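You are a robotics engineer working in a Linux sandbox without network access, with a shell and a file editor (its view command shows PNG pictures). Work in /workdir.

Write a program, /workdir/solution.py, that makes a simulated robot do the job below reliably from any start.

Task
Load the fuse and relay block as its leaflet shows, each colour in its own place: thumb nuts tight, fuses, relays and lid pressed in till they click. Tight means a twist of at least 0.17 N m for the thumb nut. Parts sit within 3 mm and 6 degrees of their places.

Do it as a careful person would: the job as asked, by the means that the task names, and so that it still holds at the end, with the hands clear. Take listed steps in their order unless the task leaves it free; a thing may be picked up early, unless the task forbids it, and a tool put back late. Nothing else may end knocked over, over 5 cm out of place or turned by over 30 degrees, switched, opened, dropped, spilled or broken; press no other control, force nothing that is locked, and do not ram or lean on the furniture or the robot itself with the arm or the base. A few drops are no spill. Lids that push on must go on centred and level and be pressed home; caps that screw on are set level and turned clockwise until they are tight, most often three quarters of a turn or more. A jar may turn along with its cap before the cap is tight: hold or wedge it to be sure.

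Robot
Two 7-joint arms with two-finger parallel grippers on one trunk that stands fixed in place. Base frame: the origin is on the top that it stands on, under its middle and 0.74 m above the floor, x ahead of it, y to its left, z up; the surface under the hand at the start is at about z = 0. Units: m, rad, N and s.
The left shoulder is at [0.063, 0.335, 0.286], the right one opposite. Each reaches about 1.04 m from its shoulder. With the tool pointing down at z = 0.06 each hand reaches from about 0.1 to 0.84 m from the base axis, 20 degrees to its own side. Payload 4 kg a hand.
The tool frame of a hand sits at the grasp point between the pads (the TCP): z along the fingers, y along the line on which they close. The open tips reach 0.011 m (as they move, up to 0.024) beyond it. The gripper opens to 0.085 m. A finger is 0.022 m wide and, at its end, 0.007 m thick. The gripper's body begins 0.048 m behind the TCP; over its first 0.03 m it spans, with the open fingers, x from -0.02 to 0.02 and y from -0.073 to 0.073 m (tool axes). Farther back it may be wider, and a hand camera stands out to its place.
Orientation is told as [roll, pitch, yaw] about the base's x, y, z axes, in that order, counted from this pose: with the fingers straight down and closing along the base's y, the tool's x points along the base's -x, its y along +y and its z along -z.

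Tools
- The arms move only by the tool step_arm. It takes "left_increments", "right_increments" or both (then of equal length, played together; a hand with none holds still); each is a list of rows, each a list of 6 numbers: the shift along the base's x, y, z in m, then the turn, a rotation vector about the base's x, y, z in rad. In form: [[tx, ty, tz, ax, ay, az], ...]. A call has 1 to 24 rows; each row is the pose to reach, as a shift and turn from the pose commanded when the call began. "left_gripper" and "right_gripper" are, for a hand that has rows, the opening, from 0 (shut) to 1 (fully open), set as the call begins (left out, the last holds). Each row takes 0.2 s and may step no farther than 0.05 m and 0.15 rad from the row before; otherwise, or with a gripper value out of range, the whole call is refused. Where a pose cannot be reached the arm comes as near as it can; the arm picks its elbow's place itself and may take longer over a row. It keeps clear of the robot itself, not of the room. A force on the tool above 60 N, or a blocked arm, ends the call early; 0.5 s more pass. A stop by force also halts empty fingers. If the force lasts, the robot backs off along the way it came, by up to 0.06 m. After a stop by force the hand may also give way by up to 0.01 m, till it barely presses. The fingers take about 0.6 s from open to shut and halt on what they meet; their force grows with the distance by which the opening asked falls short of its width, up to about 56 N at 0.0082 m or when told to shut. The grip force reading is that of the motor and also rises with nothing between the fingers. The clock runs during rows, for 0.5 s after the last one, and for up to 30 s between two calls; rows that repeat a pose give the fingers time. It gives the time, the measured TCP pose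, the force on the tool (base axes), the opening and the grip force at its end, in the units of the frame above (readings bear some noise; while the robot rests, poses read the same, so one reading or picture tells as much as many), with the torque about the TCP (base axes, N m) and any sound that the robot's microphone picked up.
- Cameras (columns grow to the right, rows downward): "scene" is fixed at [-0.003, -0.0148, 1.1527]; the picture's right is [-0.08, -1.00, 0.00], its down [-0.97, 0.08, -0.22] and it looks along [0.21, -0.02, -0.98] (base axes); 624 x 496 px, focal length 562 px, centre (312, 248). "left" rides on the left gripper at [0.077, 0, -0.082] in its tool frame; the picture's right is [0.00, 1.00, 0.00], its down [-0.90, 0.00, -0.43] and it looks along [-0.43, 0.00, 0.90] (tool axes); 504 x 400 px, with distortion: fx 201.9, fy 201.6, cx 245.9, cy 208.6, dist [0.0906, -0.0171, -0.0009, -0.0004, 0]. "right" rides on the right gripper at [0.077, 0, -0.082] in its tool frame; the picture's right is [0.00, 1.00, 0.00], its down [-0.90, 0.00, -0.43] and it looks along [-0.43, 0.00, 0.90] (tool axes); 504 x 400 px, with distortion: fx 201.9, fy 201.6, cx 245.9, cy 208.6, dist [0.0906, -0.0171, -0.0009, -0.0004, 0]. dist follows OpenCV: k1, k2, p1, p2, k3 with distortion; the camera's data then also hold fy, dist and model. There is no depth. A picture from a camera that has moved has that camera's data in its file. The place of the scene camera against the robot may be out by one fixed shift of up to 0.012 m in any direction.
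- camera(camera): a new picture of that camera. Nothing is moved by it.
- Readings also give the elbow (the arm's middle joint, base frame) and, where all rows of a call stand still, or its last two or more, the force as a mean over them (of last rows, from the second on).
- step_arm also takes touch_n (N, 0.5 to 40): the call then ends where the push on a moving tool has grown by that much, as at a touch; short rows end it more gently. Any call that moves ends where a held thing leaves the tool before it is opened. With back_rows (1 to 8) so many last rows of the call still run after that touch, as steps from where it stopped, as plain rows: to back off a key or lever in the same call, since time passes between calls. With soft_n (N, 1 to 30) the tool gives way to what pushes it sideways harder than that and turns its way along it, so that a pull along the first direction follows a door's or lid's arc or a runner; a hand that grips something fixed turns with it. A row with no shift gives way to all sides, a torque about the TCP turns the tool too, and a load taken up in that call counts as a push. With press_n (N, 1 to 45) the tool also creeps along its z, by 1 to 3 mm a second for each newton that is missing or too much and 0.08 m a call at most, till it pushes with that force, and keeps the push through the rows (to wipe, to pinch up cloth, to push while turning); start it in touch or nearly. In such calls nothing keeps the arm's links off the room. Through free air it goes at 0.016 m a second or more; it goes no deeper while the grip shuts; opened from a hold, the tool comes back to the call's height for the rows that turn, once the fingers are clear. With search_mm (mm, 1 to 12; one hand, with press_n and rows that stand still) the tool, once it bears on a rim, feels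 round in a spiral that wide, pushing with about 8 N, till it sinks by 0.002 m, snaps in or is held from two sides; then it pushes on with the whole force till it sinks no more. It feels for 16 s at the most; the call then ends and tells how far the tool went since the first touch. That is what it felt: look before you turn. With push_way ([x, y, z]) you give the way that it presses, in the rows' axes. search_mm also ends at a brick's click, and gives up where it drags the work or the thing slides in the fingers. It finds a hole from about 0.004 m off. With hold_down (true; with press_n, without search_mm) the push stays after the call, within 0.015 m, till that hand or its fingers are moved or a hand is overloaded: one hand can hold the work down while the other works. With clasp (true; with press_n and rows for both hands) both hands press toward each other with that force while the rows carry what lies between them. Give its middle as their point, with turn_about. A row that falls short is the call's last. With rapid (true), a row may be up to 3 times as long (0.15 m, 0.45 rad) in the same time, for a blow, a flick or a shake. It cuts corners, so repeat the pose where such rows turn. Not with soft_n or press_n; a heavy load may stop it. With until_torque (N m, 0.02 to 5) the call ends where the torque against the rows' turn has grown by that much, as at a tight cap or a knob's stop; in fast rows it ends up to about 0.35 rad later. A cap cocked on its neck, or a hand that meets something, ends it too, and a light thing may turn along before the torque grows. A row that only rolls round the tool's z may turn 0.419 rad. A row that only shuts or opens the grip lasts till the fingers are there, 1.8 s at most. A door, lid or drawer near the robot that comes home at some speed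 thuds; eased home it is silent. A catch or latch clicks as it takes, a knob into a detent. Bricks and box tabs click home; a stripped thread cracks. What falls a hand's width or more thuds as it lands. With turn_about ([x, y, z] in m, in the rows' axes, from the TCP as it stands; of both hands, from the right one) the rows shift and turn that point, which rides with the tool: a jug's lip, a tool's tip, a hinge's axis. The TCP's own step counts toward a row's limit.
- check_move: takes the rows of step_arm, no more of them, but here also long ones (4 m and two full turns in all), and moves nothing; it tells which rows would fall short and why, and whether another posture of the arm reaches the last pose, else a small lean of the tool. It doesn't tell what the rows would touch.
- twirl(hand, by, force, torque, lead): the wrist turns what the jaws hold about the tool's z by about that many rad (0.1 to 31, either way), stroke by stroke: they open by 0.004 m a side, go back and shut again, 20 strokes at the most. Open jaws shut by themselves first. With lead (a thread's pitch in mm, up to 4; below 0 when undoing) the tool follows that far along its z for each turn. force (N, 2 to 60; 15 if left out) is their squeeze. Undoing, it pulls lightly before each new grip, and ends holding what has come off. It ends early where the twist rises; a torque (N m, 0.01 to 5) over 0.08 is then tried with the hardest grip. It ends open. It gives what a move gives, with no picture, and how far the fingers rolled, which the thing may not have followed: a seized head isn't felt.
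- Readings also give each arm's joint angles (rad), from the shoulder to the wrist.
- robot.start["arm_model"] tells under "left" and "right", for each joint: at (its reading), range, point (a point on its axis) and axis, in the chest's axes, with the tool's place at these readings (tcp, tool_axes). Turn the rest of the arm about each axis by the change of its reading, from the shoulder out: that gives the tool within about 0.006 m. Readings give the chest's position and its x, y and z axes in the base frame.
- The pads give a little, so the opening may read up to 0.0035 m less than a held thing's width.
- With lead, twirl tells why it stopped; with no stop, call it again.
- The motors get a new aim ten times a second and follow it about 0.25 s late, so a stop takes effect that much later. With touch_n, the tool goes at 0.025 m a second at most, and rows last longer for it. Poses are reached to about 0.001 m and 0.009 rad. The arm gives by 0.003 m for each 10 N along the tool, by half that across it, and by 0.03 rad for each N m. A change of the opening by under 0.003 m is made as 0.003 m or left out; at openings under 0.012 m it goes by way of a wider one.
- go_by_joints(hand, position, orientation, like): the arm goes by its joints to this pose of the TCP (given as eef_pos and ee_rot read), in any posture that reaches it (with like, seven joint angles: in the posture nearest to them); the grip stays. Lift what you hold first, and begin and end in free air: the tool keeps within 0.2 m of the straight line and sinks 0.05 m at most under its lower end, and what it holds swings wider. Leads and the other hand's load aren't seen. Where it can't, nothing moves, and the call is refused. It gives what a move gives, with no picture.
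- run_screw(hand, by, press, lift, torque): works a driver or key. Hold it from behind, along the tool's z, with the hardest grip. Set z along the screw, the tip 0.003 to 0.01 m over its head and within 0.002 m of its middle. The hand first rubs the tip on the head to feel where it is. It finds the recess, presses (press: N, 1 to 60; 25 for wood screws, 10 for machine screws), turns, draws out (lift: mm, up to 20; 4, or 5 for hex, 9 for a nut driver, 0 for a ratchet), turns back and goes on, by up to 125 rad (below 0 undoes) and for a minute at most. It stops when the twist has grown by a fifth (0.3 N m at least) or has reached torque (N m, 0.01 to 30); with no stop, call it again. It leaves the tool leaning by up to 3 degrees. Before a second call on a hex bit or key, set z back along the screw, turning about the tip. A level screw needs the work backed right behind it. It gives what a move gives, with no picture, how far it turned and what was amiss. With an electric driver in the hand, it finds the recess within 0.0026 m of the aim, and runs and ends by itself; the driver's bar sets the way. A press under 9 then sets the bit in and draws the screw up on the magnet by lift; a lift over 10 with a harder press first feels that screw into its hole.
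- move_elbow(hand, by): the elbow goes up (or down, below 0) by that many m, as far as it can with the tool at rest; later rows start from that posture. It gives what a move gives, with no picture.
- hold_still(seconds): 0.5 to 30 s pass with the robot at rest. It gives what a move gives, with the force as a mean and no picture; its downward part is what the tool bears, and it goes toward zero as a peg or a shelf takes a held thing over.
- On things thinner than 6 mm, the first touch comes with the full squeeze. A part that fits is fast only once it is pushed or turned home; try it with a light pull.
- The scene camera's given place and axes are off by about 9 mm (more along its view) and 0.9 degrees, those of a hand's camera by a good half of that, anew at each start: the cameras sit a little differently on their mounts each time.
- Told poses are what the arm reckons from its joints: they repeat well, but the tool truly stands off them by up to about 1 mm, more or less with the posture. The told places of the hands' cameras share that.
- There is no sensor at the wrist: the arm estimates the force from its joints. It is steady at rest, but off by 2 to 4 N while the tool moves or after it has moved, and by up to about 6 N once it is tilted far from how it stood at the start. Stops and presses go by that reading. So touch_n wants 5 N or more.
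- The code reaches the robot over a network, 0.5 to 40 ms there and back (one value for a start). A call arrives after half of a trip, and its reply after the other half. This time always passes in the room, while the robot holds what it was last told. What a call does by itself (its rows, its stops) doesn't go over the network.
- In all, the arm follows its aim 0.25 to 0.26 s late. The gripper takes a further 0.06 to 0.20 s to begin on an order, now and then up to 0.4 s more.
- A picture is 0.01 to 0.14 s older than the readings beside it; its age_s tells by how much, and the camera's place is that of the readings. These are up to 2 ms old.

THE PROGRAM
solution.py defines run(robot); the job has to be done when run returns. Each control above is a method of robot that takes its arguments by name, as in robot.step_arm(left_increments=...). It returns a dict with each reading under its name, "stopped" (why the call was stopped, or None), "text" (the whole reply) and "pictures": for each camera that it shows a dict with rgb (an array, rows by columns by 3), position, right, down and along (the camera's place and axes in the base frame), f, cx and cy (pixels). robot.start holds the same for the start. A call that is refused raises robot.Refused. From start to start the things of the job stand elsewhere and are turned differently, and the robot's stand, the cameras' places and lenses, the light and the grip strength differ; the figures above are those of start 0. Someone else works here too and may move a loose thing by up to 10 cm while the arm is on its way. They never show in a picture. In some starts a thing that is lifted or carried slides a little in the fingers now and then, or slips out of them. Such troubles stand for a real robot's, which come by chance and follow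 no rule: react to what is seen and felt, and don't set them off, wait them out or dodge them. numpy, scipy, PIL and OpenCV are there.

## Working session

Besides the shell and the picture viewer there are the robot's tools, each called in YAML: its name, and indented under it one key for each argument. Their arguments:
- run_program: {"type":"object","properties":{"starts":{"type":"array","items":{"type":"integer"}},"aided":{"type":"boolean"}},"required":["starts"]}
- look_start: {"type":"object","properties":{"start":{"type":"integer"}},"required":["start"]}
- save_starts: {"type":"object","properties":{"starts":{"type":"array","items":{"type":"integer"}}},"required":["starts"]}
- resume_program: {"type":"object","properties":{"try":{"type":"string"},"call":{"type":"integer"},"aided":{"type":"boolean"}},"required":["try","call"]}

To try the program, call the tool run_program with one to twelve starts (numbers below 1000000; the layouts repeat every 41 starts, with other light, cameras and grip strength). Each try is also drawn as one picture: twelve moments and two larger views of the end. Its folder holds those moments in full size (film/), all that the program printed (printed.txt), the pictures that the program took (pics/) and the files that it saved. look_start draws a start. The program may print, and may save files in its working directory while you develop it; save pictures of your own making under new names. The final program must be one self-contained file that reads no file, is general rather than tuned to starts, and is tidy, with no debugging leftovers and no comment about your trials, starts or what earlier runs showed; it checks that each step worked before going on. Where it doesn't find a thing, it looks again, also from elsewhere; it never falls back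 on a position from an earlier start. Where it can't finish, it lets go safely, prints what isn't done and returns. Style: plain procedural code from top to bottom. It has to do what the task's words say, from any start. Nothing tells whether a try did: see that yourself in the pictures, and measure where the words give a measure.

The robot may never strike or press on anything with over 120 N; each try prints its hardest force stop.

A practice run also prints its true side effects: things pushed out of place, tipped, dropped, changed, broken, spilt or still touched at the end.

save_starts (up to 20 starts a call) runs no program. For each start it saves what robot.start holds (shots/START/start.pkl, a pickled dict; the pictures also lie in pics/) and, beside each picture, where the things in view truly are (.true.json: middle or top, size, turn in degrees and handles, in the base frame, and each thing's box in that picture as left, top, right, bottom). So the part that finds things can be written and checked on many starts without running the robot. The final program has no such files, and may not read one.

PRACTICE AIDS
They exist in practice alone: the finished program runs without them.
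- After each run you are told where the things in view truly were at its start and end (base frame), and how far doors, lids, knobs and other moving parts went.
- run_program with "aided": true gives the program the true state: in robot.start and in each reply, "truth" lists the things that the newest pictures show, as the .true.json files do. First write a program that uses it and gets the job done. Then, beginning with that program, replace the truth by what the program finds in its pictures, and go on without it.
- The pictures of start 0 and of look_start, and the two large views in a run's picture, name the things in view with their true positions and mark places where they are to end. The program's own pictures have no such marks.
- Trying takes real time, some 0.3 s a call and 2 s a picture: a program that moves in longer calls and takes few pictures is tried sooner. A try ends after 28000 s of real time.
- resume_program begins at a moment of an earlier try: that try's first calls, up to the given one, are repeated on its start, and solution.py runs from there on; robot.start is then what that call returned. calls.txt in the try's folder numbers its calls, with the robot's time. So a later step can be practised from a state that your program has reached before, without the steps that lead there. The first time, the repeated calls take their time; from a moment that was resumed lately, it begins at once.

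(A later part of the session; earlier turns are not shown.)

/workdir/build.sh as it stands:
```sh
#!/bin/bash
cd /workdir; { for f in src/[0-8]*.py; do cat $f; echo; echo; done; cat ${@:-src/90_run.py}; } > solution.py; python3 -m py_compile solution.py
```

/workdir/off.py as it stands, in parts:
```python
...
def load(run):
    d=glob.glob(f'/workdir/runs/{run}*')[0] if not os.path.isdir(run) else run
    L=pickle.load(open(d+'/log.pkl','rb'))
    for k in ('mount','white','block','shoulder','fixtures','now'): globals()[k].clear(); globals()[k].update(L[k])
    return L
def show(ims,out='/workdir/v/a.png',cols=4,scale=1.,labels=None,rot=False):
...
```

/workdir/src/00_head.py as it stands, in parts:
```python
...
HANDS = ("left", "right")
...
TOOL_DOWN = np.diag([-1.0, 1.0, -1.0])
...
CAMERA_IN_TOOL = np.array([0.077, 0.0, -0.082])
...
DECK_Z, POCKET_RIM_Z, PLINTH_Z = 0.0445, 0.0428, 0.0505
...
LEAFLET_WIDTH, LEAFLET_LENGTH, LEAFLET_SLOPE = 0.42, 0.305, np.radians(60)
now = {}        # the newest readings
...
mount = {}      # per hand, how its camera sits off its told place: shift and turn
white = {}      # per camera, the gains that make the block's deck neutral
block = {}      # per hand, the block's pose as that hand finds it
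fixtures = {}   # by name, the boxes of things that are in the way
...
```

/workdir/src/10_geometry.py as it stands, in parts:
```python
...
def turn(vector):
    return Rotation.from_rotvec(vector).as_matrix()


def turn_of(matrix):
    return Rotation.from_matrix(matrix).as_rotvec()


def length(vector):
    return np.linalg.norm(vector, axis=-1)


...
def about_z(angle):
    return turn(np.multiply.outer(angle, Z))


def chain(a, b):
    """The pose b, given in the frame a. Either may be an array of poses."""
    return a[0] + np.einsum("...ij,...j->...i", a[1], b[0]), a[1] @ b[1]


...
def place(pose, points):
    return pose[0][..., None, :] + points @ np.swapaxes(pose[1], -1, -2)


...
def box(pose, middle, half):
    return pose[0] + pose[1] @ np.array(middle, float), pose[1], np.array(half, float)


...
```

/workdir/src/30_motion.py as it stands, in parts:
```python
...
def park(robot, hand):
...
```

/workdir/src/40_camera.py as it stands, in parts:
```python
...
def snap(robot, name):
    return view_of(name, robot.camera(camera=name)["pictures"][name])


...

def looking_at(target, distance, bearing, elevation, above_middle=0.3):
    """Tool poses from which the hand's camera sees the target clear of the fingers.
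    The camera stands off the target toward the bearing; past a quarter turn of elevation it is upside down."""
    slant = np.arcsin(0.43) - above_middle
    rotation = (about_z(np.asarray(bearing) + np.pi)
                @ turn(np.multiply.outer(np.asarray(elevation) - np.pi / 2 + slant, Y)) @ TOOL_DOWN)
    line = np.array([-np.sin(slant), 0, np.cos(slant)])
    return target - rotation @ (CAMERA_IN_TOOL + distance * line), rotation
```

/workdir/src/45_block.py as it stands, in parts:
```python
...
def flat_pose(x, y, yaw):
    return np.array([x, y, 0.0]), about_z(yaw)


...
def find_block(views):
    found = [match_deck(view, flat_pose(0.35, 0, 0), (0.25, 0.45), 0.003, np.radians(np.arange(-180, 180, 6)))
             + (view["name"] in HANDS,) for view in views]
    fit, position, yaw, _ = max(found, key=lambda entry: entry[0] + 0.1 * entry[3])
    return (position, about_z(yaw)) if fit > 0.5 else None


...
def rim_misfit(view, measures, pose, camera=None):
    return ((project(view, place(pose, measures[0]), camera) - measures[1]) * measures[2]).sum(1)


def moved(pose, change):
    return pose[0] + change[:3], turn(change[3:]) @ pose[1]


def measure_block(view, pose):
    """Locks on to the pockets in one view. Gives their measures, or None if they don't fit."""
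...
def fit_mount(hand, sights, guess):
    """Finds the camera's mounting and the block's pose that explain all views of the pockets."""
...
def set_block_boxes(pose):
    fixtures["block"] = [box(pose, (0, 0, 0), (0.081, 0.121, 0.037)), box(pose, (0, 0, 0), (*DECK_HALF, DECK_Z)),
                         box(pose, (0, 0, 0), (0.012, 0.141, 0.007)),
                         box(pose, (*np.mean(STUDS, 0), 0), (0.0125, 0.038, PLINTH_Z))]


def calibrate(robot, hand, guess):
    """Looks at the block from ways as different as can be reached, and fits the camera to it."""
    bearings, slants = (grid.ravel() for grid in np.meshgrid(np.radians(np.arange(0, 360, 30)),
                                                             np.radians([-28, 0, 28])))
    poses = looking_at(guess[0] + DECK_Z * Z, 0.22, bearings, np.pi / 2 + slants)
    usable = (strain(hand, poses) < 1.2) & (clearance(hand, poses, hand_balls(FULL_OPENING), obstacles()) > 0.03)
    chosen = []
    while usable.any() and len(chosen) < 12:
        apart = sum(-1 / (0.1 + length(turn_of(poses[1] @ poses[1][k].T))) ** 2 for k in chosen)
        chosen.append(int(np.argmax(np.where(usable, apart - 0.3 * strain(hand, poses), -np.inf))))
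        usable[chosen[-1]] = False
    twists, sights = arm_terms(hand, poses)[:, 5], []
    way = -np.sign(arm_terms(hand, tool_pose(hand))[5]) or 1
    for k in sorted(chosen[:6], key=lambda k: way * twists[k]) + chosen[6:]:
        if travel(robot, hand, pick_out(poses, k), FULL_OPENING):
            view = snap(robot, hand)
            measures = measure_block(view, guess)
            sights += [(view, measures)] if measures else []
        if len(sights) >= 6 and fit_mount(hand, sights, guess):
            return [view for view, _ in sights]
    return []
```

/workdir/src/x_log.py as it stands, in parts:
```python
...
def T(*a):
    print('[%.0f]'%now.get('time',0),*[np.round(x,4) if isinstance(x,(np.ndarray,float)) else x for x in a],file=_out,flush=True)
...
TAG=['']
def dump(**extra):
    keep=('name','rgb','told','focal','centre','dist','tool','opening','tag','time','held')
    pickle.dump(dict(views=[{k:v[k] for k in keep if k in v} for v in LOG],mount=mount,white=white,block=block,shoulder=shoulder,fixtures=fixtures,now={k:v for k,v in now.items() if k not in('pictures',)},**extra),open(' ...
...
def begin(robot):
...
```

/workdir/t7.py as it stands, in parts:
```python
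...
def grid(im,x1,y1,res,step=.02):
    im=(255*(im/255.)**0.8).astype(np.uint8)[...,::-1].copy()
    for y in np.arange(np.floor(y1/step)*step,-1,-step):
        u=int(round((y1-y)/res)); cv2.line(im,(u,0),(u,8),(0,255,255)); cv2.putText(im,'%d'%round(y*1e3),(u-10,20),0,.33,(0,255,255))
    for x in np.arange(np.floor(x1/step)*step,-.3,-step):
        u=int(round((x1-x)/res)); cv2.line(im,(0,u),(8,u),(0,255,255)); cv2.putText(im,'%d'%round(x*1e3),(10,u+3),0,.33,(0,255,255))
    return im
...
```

View /workdir/start0/pics/000_scene.png

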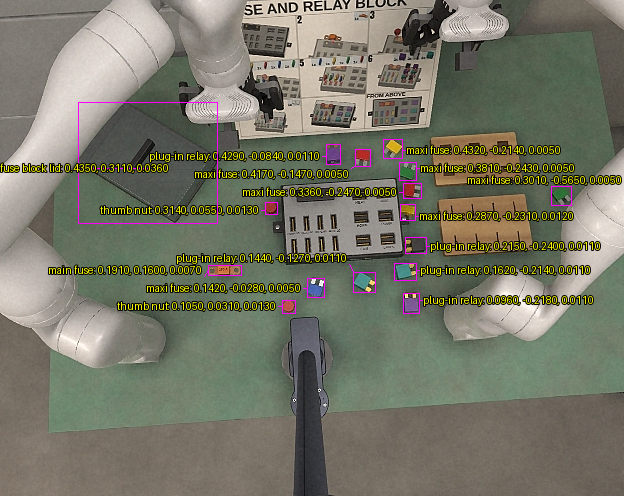

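```bash
cd /workdir && ls . runs/* runs/007*/ | head -80; cat t9.py; cat runs/007*/trace.txt | cut -c1-220; ls shots/0; python3 -c "
import json;d=json.load(open('shots/0/pics/000_scene.true.json'));print(json.dumps(d)[:3000])"
```

```text
.:
__pycache__
build.sh
corr0_right.npy
crop.py
lg.py
m2.py
mont.py
off.py
pics
runs
shots
solution.py
src
start0
t1.py
t2.py
t3.py
t4.py
t5.py
t6.py
t7.py
t8.py
t9.py
v
vis.py

runs/002_start1:
pics

runs/005_start0:
calls.txt
film
film.png
pics
printed.txt
solution.py

runs/006_start0:
calls.txt
film
film.png
log.pkl
pics
printed.txt
solution.py

runs/007_start0:
calls.txt
film
film.png
log.pkl
pics
printed.txt
solution.py
trace.txt

runs/007_start0/:
calls.txt
film
film.png
log.pkl
pics
printed.txt
solution.py
trace.txt
exec(open('off.py').read())
L=load(sys.argv[1]); ims=[]
for h in HANDS:
    g=block[h]; mount.pop(h)
    S=[(v,measure_block(v,g)) for v in L['views'] if v['tag']=='cal' and v['name']==h]
    print([m is not None for v,m in S]); S=[s for s in S if s[1]]
    fit_mount(h,S,g); print(h,mount[h]*1e3,block[h][0]*1e3,turn_of(block[h][1])*1e3)
    for v,m in S:
        r=least_squares(lambda c:rim_misfit(v,m,moved(block[h],c)),np.zeros(6),loss='soft_l1',f_scale=.3,x_scale=1e-3)
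        print(len(m[0]),Rotation.from_matrix(v['tool'][1]@TOOL_DOWN).as_euler('xyz'),r.x*1e3,np.median(abs(r.fun)).round(3))
        im=v['rgb'].copy(); im[unhidden(v)==0]=im[unhidden(v)==0]*0.5+[0,0,60]
        for p in m[1]: im[int(round(p[1])),int(round(p[0]))]=(255,0,0)
        ims.append(im)
show(ims,scale=.95)
[7] left [-0.124, 0.042, 0.508, 1.682, -0.021, 1.429, 0.03] [0.0801, 0.339, 0.7059]
[16] right [-1.075, 0.07, -0.504, 1.656, 0.03, 1.426, -0.03] [0.0669, -0.3559, 0.706]
[16] block [ 0.281 -0.093  0.   ] [0. 0. 0.] 1.1999
[34] left 6 [ 2.8199 -1.7938  2.2355 12.8898 -3.1019  3.7675] [ 0.2747 -0.091   0.    ] [ 0.     0.    -0.005] [1.087  1.1029 1.1364]
[40] left [0.16 0.   0.  ] 0 [0.918, 0.169, -0.384, 1.838, 0.106, 1.145, -1.337]
[43] left [0.35 0.45 0.  ] -40 [-0.442, -0.005, 0.424, 2.079, -0.335, 1.089, 1.723]
[46] left [0.58 0.35 0.  ] 0 [-0.239, 0.599, 0.103, 1.218, -0.333, 1.428, 1.958]
[50] left [0.42 0.1  0.  ] 0 [0.316, 0.429, -0.3, 1.487, 0.056, 1.351, 2.534]
[84] right 6 [-0.4231  5.2703 -4.1151 17.4299 -7.9441 11.3754] [ 0.2753 -0.0912  0.    ] [ 0.      0.     -0.0121] [0.8902 0.9317 0.9901]
[88] right [ 0.16 -0.    0.  ] 0 [0.956, 0.162, -0.339, 1.84, 0.093, 1.141, -1.33]
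[92] right [ 0.35 -0.45  0.  ] 40 [-0.379, -0.01, 0.482, 2.084, -0.33, 1.082, 1.719]
[94] right [ 0.58 -0.35  0.  ] 0 [-0.173, 0.607, 0.232, 1.213, -0.403, 1.459, 2.018]
[98] right [ 0.42 -0.1   0.  ] 0 [0.386, 0.417, -0.188, 1.489, 0.007, 1.346, 2.574]
pics
start.pkl
{"time_s": 0.0, "things": [{"name": "main fuse", "centre": [0.191, 0.16, 0.007], "size": [0.068, 0.019, 0.014], "yaw": -92.0, "tilt": 0, "foot_top_z": [0.0, 0.014], "box": [208, 265, 241, 275]}, {"name": "maxi fuse", "centre": [0.336, -0.247, 0.005], "size": [0.009, 0.029, 0.034], "yaw": -104.0, "tilt": 90, "foot_top_z": [0.0, 0.009], "box": [403, 183, 421, 198]}, {"name": "maxi fuse", "centre": [0.381, -0.243, 0.005], "size": [0.009, 0.029, 0.034], "yaw": -26.0, "tilt": 90, "foot_top_z": [0.0, 0.009], "box": [399, 162, 416, 180]}, {"name": "maxi fuse", "centre": [0.287, -0.231, 0.012], "size": [0.009, 0.029, 0.034], "yaw": -17.0, "tilt": 117, "foot_top_z": [0.0, 0.023], "box": [400, 204, 415, 220]}, {"name": "maxi fuse", "centre": [0.142, -0.028, 0.005], "size": [0.009, 0.029, 0.034], "yaw": 160.0, "tilt": 90, "foot_top_z": [0.0, 0.009], "box": [307, 278, 324, 297]}, {"name": "maxi fuse", "centre": [0.301, -0.565, 0.005], "size": [0.009, 0.029, 0.034], "yaw": -152.0, "tilt": 90, "foot_top_z": [0.0, 0.009], "box": [551, 186, 571, 205]}, {"name": "maxi fuse", "centre": [0.417, -0.147, 0.005], "size": [0.009, 0.029, 0.034], "yaw": 164.0, "tilt": 90, "foot_top_z": [0.0, 0.009], "box": [355, 149, 370, 166]}, {"name": "maxi fuse", "centre": [0.432, -0.214, 0.005], "size": [0.009, 0.029, 0.034], "yaw": 139.0, "tilt": 90, "foot_top_z": [0.0, 0.009], "box": [383, 139, 402, 158]}, {"name": "plug-in relay", "centre": [0.162, -0.214, 0.011], "size": [0.028, 0.022, 0.038], "yaw": -172.0, "tilt": 90, "foot_top_z": [0.0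, 0.022], "box": [394, 263, 416, 280]}, {"name": "plug-in relay", "centre": [0.215, -0.24, 0.011], "size": [0.028, 0.022, 0.038], "yaw": 1.0, "tilt": 90, "foot_top_z": [0.0, 0.022], "box": [405, 237, 426, 253]}, {"name": "plug-in relay", "centre": [0.429, -0.084, 0.011], "size": [0.028, 0.022, 0.038], "yaw": -87.0, "tilt": 90, "foot_top_z": [0.0, 0.022], "box": [326, 144, 340, 164]}, {"name": "plug-in relay", "centre": [0.144, -0.127, 0.011], "size": [0.028, 0.022, 0.038], "yaw": 146.0, "tilt": 90, "foot_top_z": [0.0, 0.022], "box": [353, 272, 375, 292]}, {"name": "plug-in relay", "centre": [0.096, -0.218, 0.011], "size": [0.028, 0.022, 0.038], "yaw": -91.0, "tilt": 90, "foot_top_z": [0.0, 0.022], "box": [403, 293, 419, 313]}, {"name": "thumb nut", "centre": [0.105, 0.031, 0.013], "size": [0.025, 0.025, 0.025], "yaw": 160.0, "tilt": 0, "foot_top_z": [0.0, 0.025], "box": [282, 300, 295, 313]}, {"name": "thumb nut", "centre": [0.314, 0.055, 0.013], "size": [0.025, 0.025, 0.025], "yaw": -111.0, "tilt": 0, "foot_top_z": [0.0, 0.025], "box": [265, 202, 277, 214]}, {"name": "fuse block lid", "centre": [0.435, 0.311, 0.036], "size": [0.242, 0.162, 0.072], "yaw": -126.0, "tilt": 0, "foot_top_z": [0.0, 0.072], "box": [78, 102, 217, 223]}]}
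```

```bash
cd /workdir && cat > t10.py <<'E'
exec(open('off.py').read())
L=load(sys.argv[1]); V=[v for v in L['views'] if v['tag'] in sys.argv[2].split(',')]
show([v['rgb'] for v in V],labels=[f"{k} {v['name']} {v['tag']}" for k,v in enumerate(V)],scale=.95)
E
python3 t10.py 007 survey,leaflet,scene; cat t3.py | head -60
```

```text
from vis import *
np.set_printoptions(precision=2,suppress=True,linewidth=160)
L=pickle.load(open('runs/006_start0/log.pkl','rb'))
# params: cx,cy,yaw,z, fx0,fx1, fy0,fdy, fw(x),fh(y), rx0,rdx, ry0,rdy, rw,rh
def rects(q):
    o=[]
    for x in (q[4],q[5]):
        for j in range(4): o.append((x,q[6]-j*q[7],q[8],q[9]))
    for i in range(3):
        for j in range(2): o.append((q[10]-i*q[11],q[12]-j*q[13],q[14],q[15]))
    return o
def edges(q):
    P=[];N=[]
    for x,y,w,h in rects(q):
        for s in(-1,1):
            for t in np.linspace(-.36,.36,(2 if h<.02 else 5)): P.append((x+s*w/2,y+t*h,0));N.append((s,0,0))
            for t in np.linspace(-.36,.36,5): P.append((x+t*w,y+s*h/2,0));N.append((0,s,0))
    R=Rot.from_euler('z',q[2]).as_matrix()
    return np.array(P)@R.T+[q[0],q[1],q[3]],np.array(N,float)@R.T
def meas(c,g,P,N,rng):
    uv=proj(c,P); T=np.cross(N,[0,0,1]); t=proj(c,P+T*1e-4)-uv; n=np.stack([t[:,1],-t[:,0]],1); n/=np.linalg.norm(n,axis=1)[:,None]
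    n*=np.sign(((proj(c,P+N*1e-4)-uv)*n).sum(1))[:,None]
    s=np.arange(-rng-1,rng+1.01,.25); Q=uv[:,None]+s[None,:,None]*n[:,None]
    v=map_coordinates(g,[Q[...,1],Q[...,0]],order=3,mode='nearest')
    d=v[:,8:]-v[:,:-8]; d=d*(v[:,:-8]<0.68*v[:,8:]); i=d.argmax(1); i=np.clip(i,1,d.shape[1]-2); a=np.arange(len(i))
    d=v[:,8:]-v[:,:-8]
    den=d[a,i-1]-2*d[a,i]+d[a,i+1]; off=np.clip(.5*(d[a,i-1]-d[a,i+1])/np.minimum(den,-1e-6),-1,1)
    view=c['p']-P; view/=np.linalg.norm(view,axis=1)[:,None]
    ok=(d[a,i]>25)&(uv[:,0]>5)&(uv[:,0]<498)&(uv[:,1]>5)&(uv[:,1]<245)&((view*N).sum(1)<0.75*view[:,2])
    return uv+n*(s[4:-4][i]+off*.25)[:,None],n,ok
def pre(rgb): return rgb[...,2].astype(float)
for cam,ks in(('right',list(range(14))),('left',list(range(19,26)))):
    q=np.array([.28,-.085,0,.04,-.010,-.056,.095,.0275,.031,.011,.044,.0485,-.044,.0495,.0243,.030]); x=np.r_[q,np.zeros(6)]
    for rng in(6,4,3,2,1.5,1.5):
        P,N=edges(x[:16]); M=[meas(camof(L[k]['pic'],x[16:]),pre(L[k]['pic']['rgb']),P,N,rng) for k in ks]
        def res(x):
            P,N=edges(x[:16]); return np.concatenate([((proj(camof(L[k]['pic'],x[16:]),P)-m[0])*m[1]).sum(1)[m[2]] for k,m in zip(ks,M)]+[[(x[4]+.01)*1e4,(x[6]-.095)*1e4]])
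        r=least_squares(res,x,loss='soft_l1',f_scale=.3,x_scale=1e-3); x=r.x
    print(cam,x*1e3,np.median(abs(r.fun)),len(r.fun))
    np.save(f'corr0_{cam}.npy',x[16:])
    for k,m in zip(ks,M):
        P,N=edges(x[:16]); c=camof(L[k]['pic'],x[16:])
        r=least_squares(lambda t:((proj(c,P+t)-m[0])*m[1]).sum(1)[m[2]],np.zeros(3),loss='soft_l1',f_scale=.3,x_scale=1e-3)
        print(k,m[2].sum(),r.x*1e3,round(np.median(abs(r.fun)),3))
```

View /workdir/v/a.png

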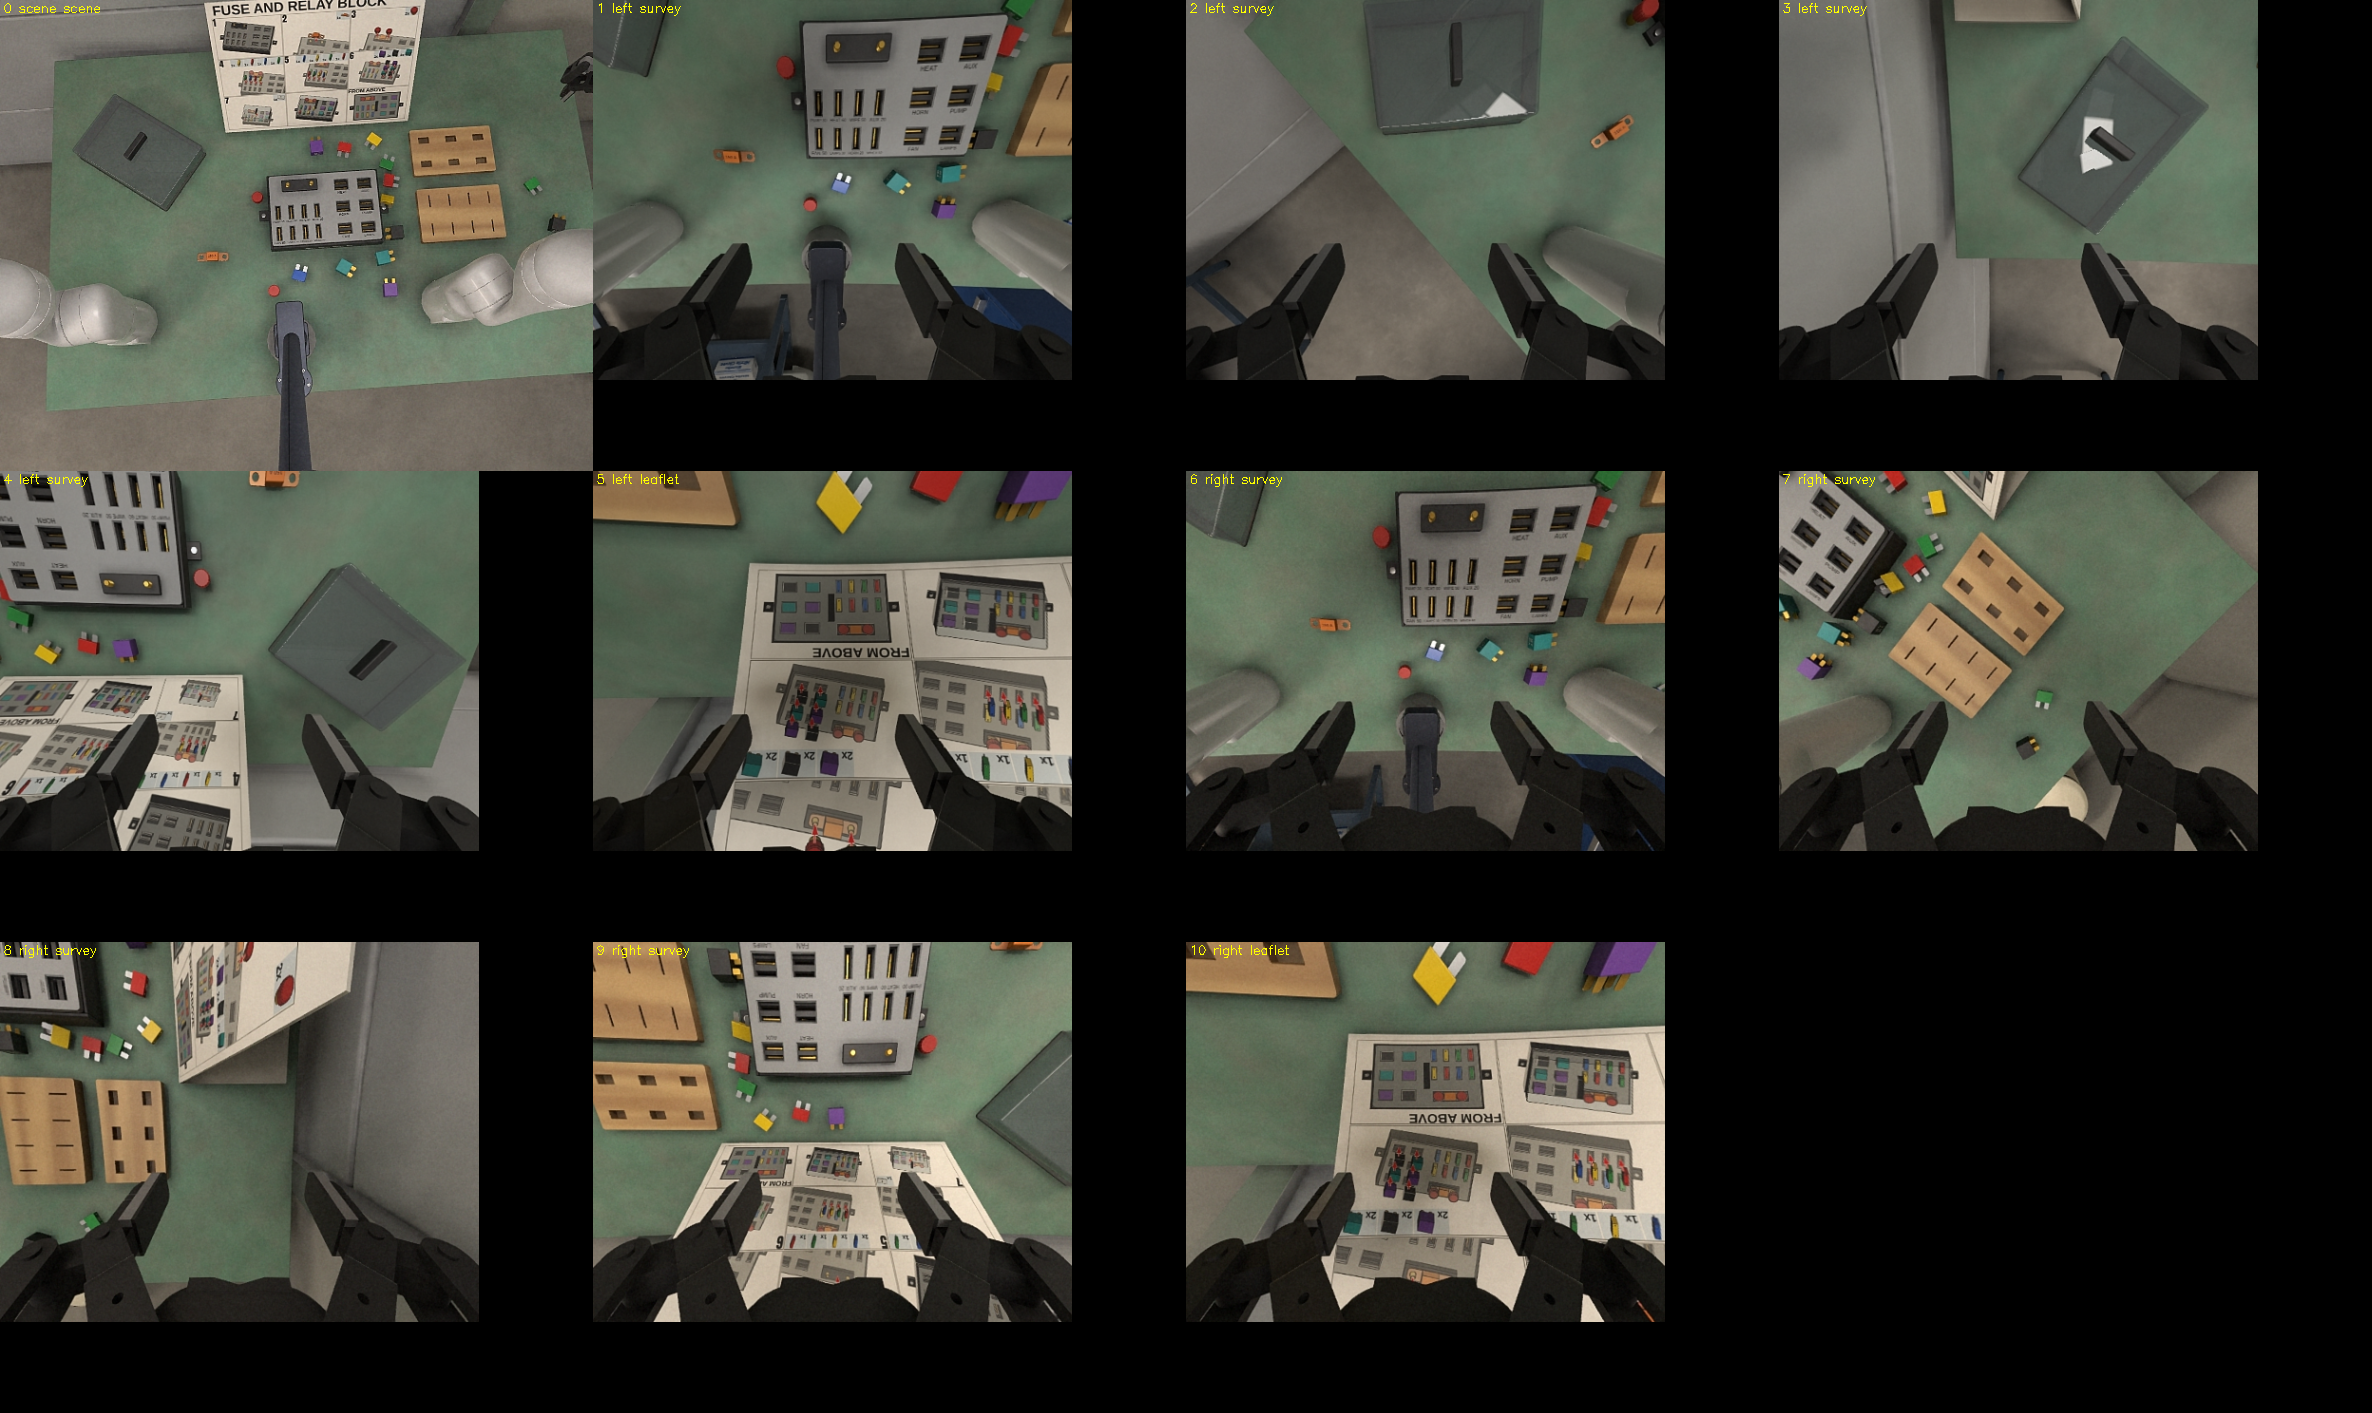

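```bash
cd /workdir && python3 - <<'E'
import re
s=open('src/40_camera.py').read()
a=s.index('def looking_at')
s=s[:a]+'''def looking_at(target, distance, bearing, elevation, spin=0.0, above_middle=0.3):
    """Tool poses from which the hand's camera sees the target clear of the fingers. The camera stands
    off the target toward the bearing, upright unless it is spun about its line of sight."""
    slant = np.arcsin(0.43) - above_middle
    line = np.array([-np.sin(slant), 0, np.cos(slant)])
    rotation = (about_z(np.asarray(bearing) + np.pi)
                @ turn(np.multiply.outer(np.asarray(elevation) - np.pi / 2 + slant, Y))
                @ TOOL_DOWN @ turn(np.multiply.outer(spin, line)))
    reach = np.einsum("...ij,...j->...i", rotation, CAMERA_IN_TOOL + np.multiply.outer(distance, line))
    return target - reach, rotation


def combinations(*lists):
    return [grid.ravel() for grid in np.meshgrid(*lists)]
'''
open('src/40_camera.py','w').write(s)
s=open('src/45_block.py').read()
a=s.index('    bearings, slants ='); b=s.index('    usable = ')
s=s[:a]+'''    circle = np.radians(np.arange(0, 360, 30))
    bearings, spins = combinations(circle, circle)
    poses = looking_at(guess[0] + DECK_Z * Z, 0.21, bearings, np.radians(60), spins)
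'''+s[b:]
s=s.replace('''        apart = sum(-1 / (0.1 + length(turn_of(poses[1] @ poses[1][k].T))) ** 2 for k in chosen)
''','''        apart = sum(-1 / (0.1 + length(turn_of(poses[1] @ poses[1][k].T))) ** 2
                    - 0.1 / (0.1 + length(poses[1][:, 2] - poses[1][k, 2])) ** 2 for k in chosen)
''').replace('len(chosen) < 12','len(chosen) < 14').replace('chosen[:6], key=lambda k: way * twists[k]) + chosen[6:]','chosen[:8], key=lambda k: way * twists[k]) + chosen[8:]').replace('len(sights) >= 6','len(sights) >= 8')
open('src/45_block.py','w').write(s)
s=open('src/x_log.py').read()
s+='''
_note=note
def note(reply):
    for k in [k for k in now if k not in reply and k in ('sound','sounds','heard')]: del now[k]
    return _note(reply)
def restore(path):
    L=pickle.load(open(path,'rb'))
    for k in ('mount','white','block','shoulder','fixtures'): globals()[k].clear(); globals()[k].update(L[k])
    return L
def R(h,label=''):
    t=now['text']; i=[l for l in t.split('\\n') if not any(l.startswith(p) for p in ('left_','right_','time','chest'))]
    T(label,'p',(np.array(now[h+'_eef_pos'])*1e3).round(1),'F',now[h+'_contact_force'],'M',now[h+'_wrist_torque'],'w',now[h+'_gripper_width'],now[h+'_finger_force'],'|',' '.join(i)[:400])
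'''
open('src/x_log.py','w').write(s)
E
cat > src/x_e4.py <<'E'
def run(robot):
    vs=begin(robot)
    fixtures['unknown']=[box(flat_pose(0.75,0,0),(0,0,0),(0.25,0.8,0.15))]
    for h in HANDS: park(robot,h)
    TAG[0]='scene'; vs.append(snap(robot,'scene'))
    g=find_block(vs)
    set_block_boxes(g); del fixtures['unknown']
    sl=LEAFLET_SLOPE
    fixtures['leaflet']=[box(chain(g,(np.array([.2,0,0]),turn(-sl*Y))),(LEAFLET_LENGTH/2,0,-.05),(LEAFLET_LENGTH/2,.215,.05))]
    fixtures['low']=[box(flat_pose(.4,0,0),(0,0,0),(.4,.8,.075))]
    for h in HANDS:
        TAG[0]='cal'; ok=calibrate(robot,h,g); T(h,len(ok),mount.get(h)*1e3,block[h][0],turn_of(block[h][1]),white[h])
        park(robot,h)
    del fixtures['low']
    dump()
E
./build.sh src/x_log.py src/x_e4.py
```

```text
(no output)
```

run_program:
  starts: [0,1,2,3]
  aided: true

```text
start 0: the program ran to its end; ended at 82 s after 61 calls; force stops 0; side effects: none; picture: runs/008_start0/film.png
truly, at the start (base frame, m): main fuse middle [0.191, 0.16, 0.007], turned -92.0 degrees; maxi fuse middle [0.336, -0.247, 0.005], turned -104.0 degrees; maxi fuse middle [0.381, -0.243, 0.005], turned -26.0 degrees; maxi fuse middle [0.287, -0.231, 0.012], turned -17.0 degrees; maxi fuse middle [0.142, -0.028, 0.005], turned 160.0 degrees; maxi fuse middle [0.301, -0.565, 0.005], turned -152.0 degrees; maxi fuse middle [0.417, -0.147, 0.005], turned 164.0 degrees; maxi fuse middle [0.432, -0.214, 0.005], turned 139.0 degrees; plug-in relay middle [0.162, -0.214, 0.011], turned -172.0 degrees; plug-in relay middle [0.215, -0.24, 0.011], turned 1.0 degrees; plug-in relay middle [0.429, -0.084, 0.011], turned -87.0 degrees; plug-in relay middle [0.144, -0.127, 0.011], turned 146.0 degrees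; plug-in relay middle [0.096, -0.218, 0.011], turned -91.0 degrees; thumb nut middle [0.105, 0.031, 0.013], turned 160.0 degrees; thumb nut middle [0.314, 0.055, 0.013], turned -111.0 degrees; fuse block lid middle [0.435, 0.311, 0.036], turned -126.0 degrees
truly, at the end (base frame, m): main fuse middle [0.191, 0.16, 0.007], turned -92.0 degrees; maxi fuse middle [0.336, -0.247, 0.005], turned -104.0 degrees; maxi fuse middle [0.381, -0.243, 0.005], turned -26.0 degrees; maxi fuse middle [0.287, -0.231, 0.012], turned -17.0 degrees; maxi fuse middle [0.142, -0.028, 0.005], turned 160.0 degrees; maxi fuse middle [0.301, -0.565, 0.005], turned -152.0 degrees; maxi fuse middle [0.053, -0.45, 0.005], turned -35.0 degrees; maxi fuse middle [0.417, -0.147, 0.005], turned 164.0 degrees; maxi fuse middle [0.432, -0.214, 0.005], turned 139.0 degrees; plug-in relay middle [0.162, -0.214, 0.011], turned -172.0 degrees; plug-in relay middle [0.215, -0.24, 0.011], turned 1.0 degrees; plug-in relay middle [0.429, -0.084, 0.011], turned -87.0 degrees; plug-in relay middle [0.144, -0.127, 0.011], turned 146.0 degrees; plug-in relay middle [0.212, -0.601, 0.011], turned -110.0 degrees; plug-in relay middle [0.096, -0.218, 0.011], turned -91.0 degrees; thumb nut middle [0.105, 0.031, 0.013], turned 160.0 degrees

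start 1: the program ran to its end; ended at 82 s after 61 calls; force stops 0; side effects: none; picture: runs/008_start1/film.png
truly, at the start (base frame, m): main fuse middle [0.149, 0.383, 0.007], turned 170.0 degrees; maxi fuse middle [0.373, -0.432, 0.005], turned 92.0 degrees; maxi fuse middle [0.461, -0.119, 0.005], turned 20.0 degrees; maxi fuse middle [0.16, -0.089, 0.005], turned 176.0 degrees; maxi fuse middle [0.56, -0.358, 0.005], turned 158.0 degrees; maxi fuse middle [0.474, -0.181, 0.005], turned 103.0 degrees; maxi fuse middle [0.189, -0.294, 0.005], turned 155.0 degrees; maxi fuse middle [0.223, 0.015, 0.005], turned 59.0 degrees; maxi fuse middle [0.179, -0.151, 0.005], turned -10.0 degrees; plug-in relay middle [0.434, -0.523, 0.011], turned 153.0 degrees; plug-in relay middle [0.481, -0.038, 0.011], turned 102.0 degrees; plug-in relay middle [0.362, -0.187, 0.011], turned 45.0 degrees; plug-in relay middle [0.101, -0.233, 0.011], turned -145.0 degrees; plug-in relay middle [0.235, -0.487, 0.011], turned 7.0 degrees; plug-in relay middle [0.583, -0.291, 0.011], turned 72.0 degrees; thumb nut middle [0.218, 0.091, 0.013], turned -155.0 degrees
truly, at the end (base frame, m): main fuse middle [0.149, 0.383, 0.007], turned 170.0 degrees; maxi fuse middle [0.373, -0.432, 0.005], turned 92.0 degrees; maxi fuse middle [0.461, -0.119, 0.005], turned 20.0 degrees; maxi fuse middle [0.16, -0.089, 0.005], turned 176.0 degrees; maxi fuse middle [0.56, -0.358, 0.005], turned 158.0 degrees; maxi fuse middle [0.474, -0.181, 0.005], turned 103.0 degrees; maxi fuse middle [0.189, -0.294, 0.005], turned 155.0 degrees; maxi fuse middle [0.223, 0.015, 0.005], turned 59.0 degrees; maxi fuse middle [0.179, -0.151, 0.005], turned -10.0 degrees; plug-in relay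 middle [0.434, -0.523, 0.011], turned 153.0 degrees; plug-in relay middle [0.481, -0.038, 0.011], turned 102.0 degrees; plug-in relay middle [0.362, -0.187, 0.011], turned 45.0 degrees; plug-in relay middle [0.101, -0.233, 0.011], turned -145.0 degrees; plug-in relay middle [0.235, -0.487, 0.011], turned 7.0 degrees; plug-in relay middle [0.583, -0.291, 0.011], turned 72.0 degrees; thumb nut middle [0.218, 0.091, 0.013], turned -155.0 degrees

start 2: the program ran to its end; ended at 80 s after 61 calls; force stops 0; side effects: none; picture: runs/008_start2/film.png
truly, at the start (base frame, m): main fuse middle [0.132, 0.221, 0.007], turned -174.0 degrees; maxi fuse middle [0.094, -0.18, 0.005], turned 51.0 degrees; maxi fuse middle [0.568, -0.262, 0.005], turned -86.0 degrees; maxi fuse middle [0.202, -0.14, 0.005], turned 180.0 degrees; maxi fuse middle [0.079, -0.245, 0.005], turned 38.0 degrees; maxi fuse middle [0.453, -0.098, 0.005], turned 39.0 degrees; maxi fuse middle [0.111, 0.07, 0.005], turned 42.0 degrees; maxi fuse middle [0.393, -0.383, 0.005], turned -179.0 degrees; maxi fuse middle [0.207, -0.026, 0.005], turned -157.0 degrees; plug-in relay middle [0.142, -0.313, 0.011], turned 128.0 degrees; plug-in relay middle [0.461, -0.428, 0.011], turned -60.0 degrees; plug-in relay middle [0.46, 0.14, 0.011], turned -34.0 degrees; plug-in relay middle [0.202, -0.389, 0.011], turned 73.0 degrees; plug-in relay middle [0.275, -0.394, 0.011], turned -155.0 degrees; plug-in relay middle [0.472, -0.03, 0.011], turned 136.0 degrees; thumb nut middle [0.45, 0.308, 0.013], turned -1.0 degrees
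truly, at the end (base frame, m): main fuse middle [0.132, 0.221, 0.007], turned -174.0 degrees; maxi fuse middle [0.094, -0.18, 0.005], turned 51.0 degrees; maxi fuse middle [0.568, -0.262, 0.005], turned -86.0 degrees; maxi fuse middle [0.202, -0.14, 0.005], turned 180.0 degrees; maxi fuse middle [0.079, -0.245, 0.005], turned 38.0 degrees; maxi fuse middle [0.453, -0.098, 0.005], turned 39.0 degrees; maxi fuse middle [0.111, 0.07, 0.005], turned 42.0 degrees; maxi fuse middle [0.393, -0.383, 0.005], turned -179.0 degrees; maxi fuse middle [0.207, -0.026, 0.005], turned -157.0 degrees; plug-in relay middle [0.142, -0.313, 0.011], turned 128.0 degrees; plug-in relay middle [0.461, -0.428, 0.011], turned -60.0 degrees; plug-in relay middle [0.46, 0.14, 0.011], turned -34.0 degrees; plug-in relay middle [0.202, -0.389, 0.011], turned 73.0 degrees; plug-in relay middle [0.275, -0.394, 0.011], turned -155.0 degrees; plug-in relay middle [0.472, -0.03, 0.011], turned 136.0 degrees; thumb nut middle [0.45, 0.308, 0.013], turned -1.0 degrees

start 3: the program ran to its end; ended at 91 s after 71 calls; force stops 0; side effects: none; picture: runs/008_start3/film.png
truly, at the start (base frame, m): main fuse middle [0.261, 0.543, 0.007], turned -28.0 degrees; maxi fuse middle [0.468, 0.053, 0.005], turned -8.0 degrees; maxi fuse middle [0.097, 0.048, 0.005], turned -102.0 degrees; maxi fuse middle [0.431, 0.164, 0.005], turned 11.0 degrees; maxi fuse middle [0.306, -0.34, 0.005], turned 22.0 degrees; maxi fuse middle [0.356, -0.273, 0.005], turned -132.0 degrees; maxi fuse middle [0.21, -0.269, 0.005], turned 63.0 degrees; maxi fuse middle [0.175, 0.247, 0.005], turned 7.0 degrees; maxi fuse middle [0.6, -0.11, 0.005], turned -87.0 degrees; plug-in relay middle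 [0.491, -0.332, 0.011], turned -15.0 degrees; plug-in relay middle [0.62, -0.162, 0.011], turned -86.0 degrees; plug-in relay middle [0.2, 0.048, 0.011], turned 7.0 degrees; plug-in relay middle [0.497, -0.26, 0.011], turned 98.0 degrees; plug-in relay middle [0.118, -0.082, 0.011], turned 174.0 degrees; thumb nut middle [0.183, 0.386, 0.013], turned 50.0 degrees; fuse block lid middle [0.443, 0.512, 0.036], turned -91.0 degrees
truly, at the end (base frame, m): main fuse middle [0.261, 0.543, 0.007], turned -28.0 degrees; maxi fuse middle [0.468, 0.053, 0.005], turned -8.0 degrees; maxi fuse middle [0.097, 0.048, 0.005], turned -102.0 degrees; maxi fuse middle [0.431, 0.164, 0.005], turned 11.0 degrees; maxi fuse middle [0.306, -0.34, 0.005], turned 22.0 degrees; maxi fuse middle [0.356, -0.273, 0.005], turned -132.0 degrees; maxi fuse middle [0.21, -0.269, 0.005], turned 63.0 degrees; maxi fuse middle [0.175, 0.247, 0.005], turned 7.0 degrees; maxi fuse middle [0.6, -0.11, 0.005], turned -87.0 degrees; plug-in relay middle [0.491, -0.332, 0.011], turned -15.0 degrees; plug-in relay middle [0.62, -0.162, 0.011], turned -86.0 degrees; plug-in relay middle [0.2, 0.048, 0.011], turned 7.0 degrees; plug-in relay middle [0.497, -0.26, 0.011], turned 98.0 degrees; plug-in relay middle [0.118, -0.082, 0.011], turned 174.0 degrees; plug-in relay middle [0.137, -0.237, 0.011], turned 70.0 degrees; thumb nut middle [0.123, 0.228, 0.013], turned -34.0 degrees
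```

```bash
cd /workdir && cat runs/008*/trace.txt | cut -c1-200; cat > t9.py <<'E'
exec(open('off.py').read())
for run in sys.argv[1:]:
  L=load(run)
  for h in HANDS:
    g=block[h]
    S=[(v,measure_block(v,g)) for v in L['views'] if v['tag']=='cal' and v['name']==h]; S=[s for s in S if s[1]]
    fit_mount(h,S,g); print(h,mount[h]*1e3,block[h][0]*1e3,turn_of(block[h][1])*1e3)
    o=[]
    for v,m in S:
        r=least_squares(lambda c:rim_misfit(v,m,moved(block[h],c)),np.zeros(6),loss='soft_l1',f_scale=.3,x_scale=1e-3)
        c=place(moved(block[h],r.x),np.array([[0,0,POCKET_RIM_Z]]))[0]-block[h][0]-POCKET_RIM_Z*Z
        o.append(np.r_[c*1e3,r.x[3:]*1e3,np.median(abs(r.fun))])
    print('   mean',np.mean(o,0),'sd',np.std(o,0))
E
python3 t9.py 008_start0 008_start1 008_start2 008_start3
```

```text
[40] left 8 [ 1.7731 -1.9624  2.2062 12.0548  3.6285 -2.7724] [ 0.2748 -0.091   0.    ] [0.     0.     0.0034] [1.0714 1.0949 1.1321]
[78] right 8 [-1.0198  5.783  -4.1742 19.2392 -4.914   9.3045] [ 0.2751 -0.0913  0.    ] [ 0.      0.     -0.0085] [0.9119 0.9464 1.0101]
[45] left 8 [ -2.8999  -4.1828   2.7313 -11.4521   4.5129   0.7728] [ 0.3247 -0.04    0.    ] [0.     0.     0.0021] [0.8287 0.8264 0.8646]
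[77] right 8 [-4.2445  0.8652  5.7158 -0.3828 -1.547   3.4179] [ 0.3243 -0.0395  0.    ] [ 0.      0.     -0.0067] [0.9585 0.9317 0.9709]
[44] left 8 [-3.6144 -1.6281 -4.5451 -2.5902 -2.1328 -8.8529] [0.3252 0.0595 0.    ] [0.     0.     0.0008] [0.9772 0.9934 1.0417]
[76] right 8 [ -0.5467   1.5492 -12.6739  -7.1686   6.7039  -5.9889] [0.3246 0.0588 0.    ] [0.     0.     0.0083] [0.9524 0.9804 1.0067]
[30] short left [0.2997 0.0818 0.1465] [-0.97  0.49  0.41  0.19  0.51  1.45] left hand would fall short: row 2, 3, 4, 5, 6, 7, 8, 9, 10, 11, 12, 13, 14, 15, 16, 17, 18, 19 (row 2: joint 1 at its end (
[34] short left [0.2928 0.1719 0.1744] [-1.02  0.29  0.46  0.38  0.12 -0.57] left hand would fall short: row 22, 23, 24 (row 22: joint 1 at its end (1 is at the shoulder); short by 0.002 m and 0.07 ra
[36] short left [0.3904 0.1061 0.1465] [-0.79  0.53  0.41  0.26  0.48 -2.32] left hand would fall short: row 14, 15, 16, 17, 18, 19, 20, 21, 22, 23, 24 (row 14: joint 1 at its end (1 is at the shoulde
[36] short left [0.3904 0.1061 0.1465] [-0.79  0.53  0.41  0.26  0.48 -2.32] left hand would fall short: row 15, 16, 17, 18, 19, 20, 21, 22, 23, 24 (row 15: joint 1, 7 at its end (1 is at the shoulder
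[36] short left [0.295  0.1092 0.1626] [-1.2   0.28  0.44  0.46 -0.04 -2.96] left hand would fall short: row 14, 15, 16, 17, 18, 19, 20, 21, 22, 23, 24 (row 14: joint 1 at its end (1 is at the shoulde
[36] short left [0.295  0.1092 0.1626] [-1.2   0.28  0.44  0.46 -0.04 -2.96] left hand would fall short: row 15, 16, 17, 18, 19, 20, 21, 22, 23, 24 (row 15: joint 1 at its end (1 is at the shoulder); 
[45] short left [0.2702 0.134  0.1626] [-1.09  0.37  0.44  0.32  0.34  0.53] left hand would fall short: row 18, 19, 20, 21, 22, 23, 24 (row 18: joint 1 at its end (1 is at the shoulder); short by 0.0
[45] short left [0.3486 0.1397 0.1744] [-0.89  0.39  0.46  0.35  0.21 -1.71] left hand would fall short: row 22, 23, 24 (row 22: joint 1 at its end (1 is at the shoulder); short by 0.004 m and 0.175 r
[52] left 8 [-3.7446 -2.8832  6.8192 -0.3897 -5.8968  7.9282] [0.3249 0.1598 0.    ] [ 0.      0.     -0.0022] [1.087  1.0601 1.0714]
[86] right 8 [  0.1468   1.942   -1.235    5.3644   4.0705 -18.6758] [0.3253 0.1594 0.    ] [0.   0.   0.01] [0.9934 0.9901 1.0274]
left [ 1.78 -1.96  2.21 12.06  3.6  -2.82] [274.78 -91.01   0.  ] [0.   0.   3.42]
   mean [-0.05  0.06 -0.16 -1.84  1.51  0.84  0.2 ] sd [0.17 0.07 0.25 2.98 1.64 1.02 0.03]
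right [-1.04  5.78 -4.17 19.24 -4.9   9.48] [275.14 -91.26   0.  ] [ 0.    0.   -8.59]
   mean [ 0.06  0.05 -0.13 -4.1  -0.16  0.52  0.2 ] sd [0.37 0.18 0.23 2.96 1.57 2.02 0.03]
left [ -2.89  -4.16   2.75 -11.3    4.43   0.9 ] [324.75 -39.98   0.  ] [0.   0.   2.01]
   mean [ 0.05 -0.05 -0.06  0.47 -0.3  -0.08  0.28] sd [0.2  0.25 0.35 3.41 2.7  1.52 0.06]
right [-4.22  0.86  5.72 -0.38 -1.66  3.36] [324.29 -39.53   0.  ] [ 0.    0.   -6.69]
   mean [ 0.07  0.06 -0.06 -0.64  0.12  0.64  0.26] sd [0.29 0.19 0.33 2.47 4.14 1.47 0.04]
left [-3.6  -1.62 -4.53 -2.56 -2.22 -8.81] [325.19  59.52   0.  ] [0.  0.  0.7]
   mean [ 0.03 -0.04 -0.14  1.46  0.52  0.01  0.24] sd [0.32 0.11 0.3  3.37 4.49 0.85 0.03]
right [ -0.49   1.53 -12.66  -7.23   6.27  -5.43] [324.6   58.78   0.  ] [0.   0.   7.61]
   mean [-0.12 -0.02 -0.12  1.14 -2.01 -0.15  0.29] sd [0.34 0.27 0.38 5.23 1.61 1.38 0.03]
left [-3.74 -2.91  6.82 -0.5  -5.87  7.81] [324.93 159.81   0.  ] [ 0.  0. -2.]
   mean [-0.01 -0.06 -0.17  0.33 -0.4   0.23  0.24] sd [0.21 0.24 0.31 2.81 1.62 0.88 0.04]
right [  0.15   1.95  -1.23   5.41   4.03 -18.59] [325.34 159.44   0.  ] [0.   0.   9.94]
   mean [-0.02 -0.04 -0.09  2.92 -0.84 -0.59  0.25] sd [0.11 0.2  0.36 5.41 2.12 0.74 0.03]
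```

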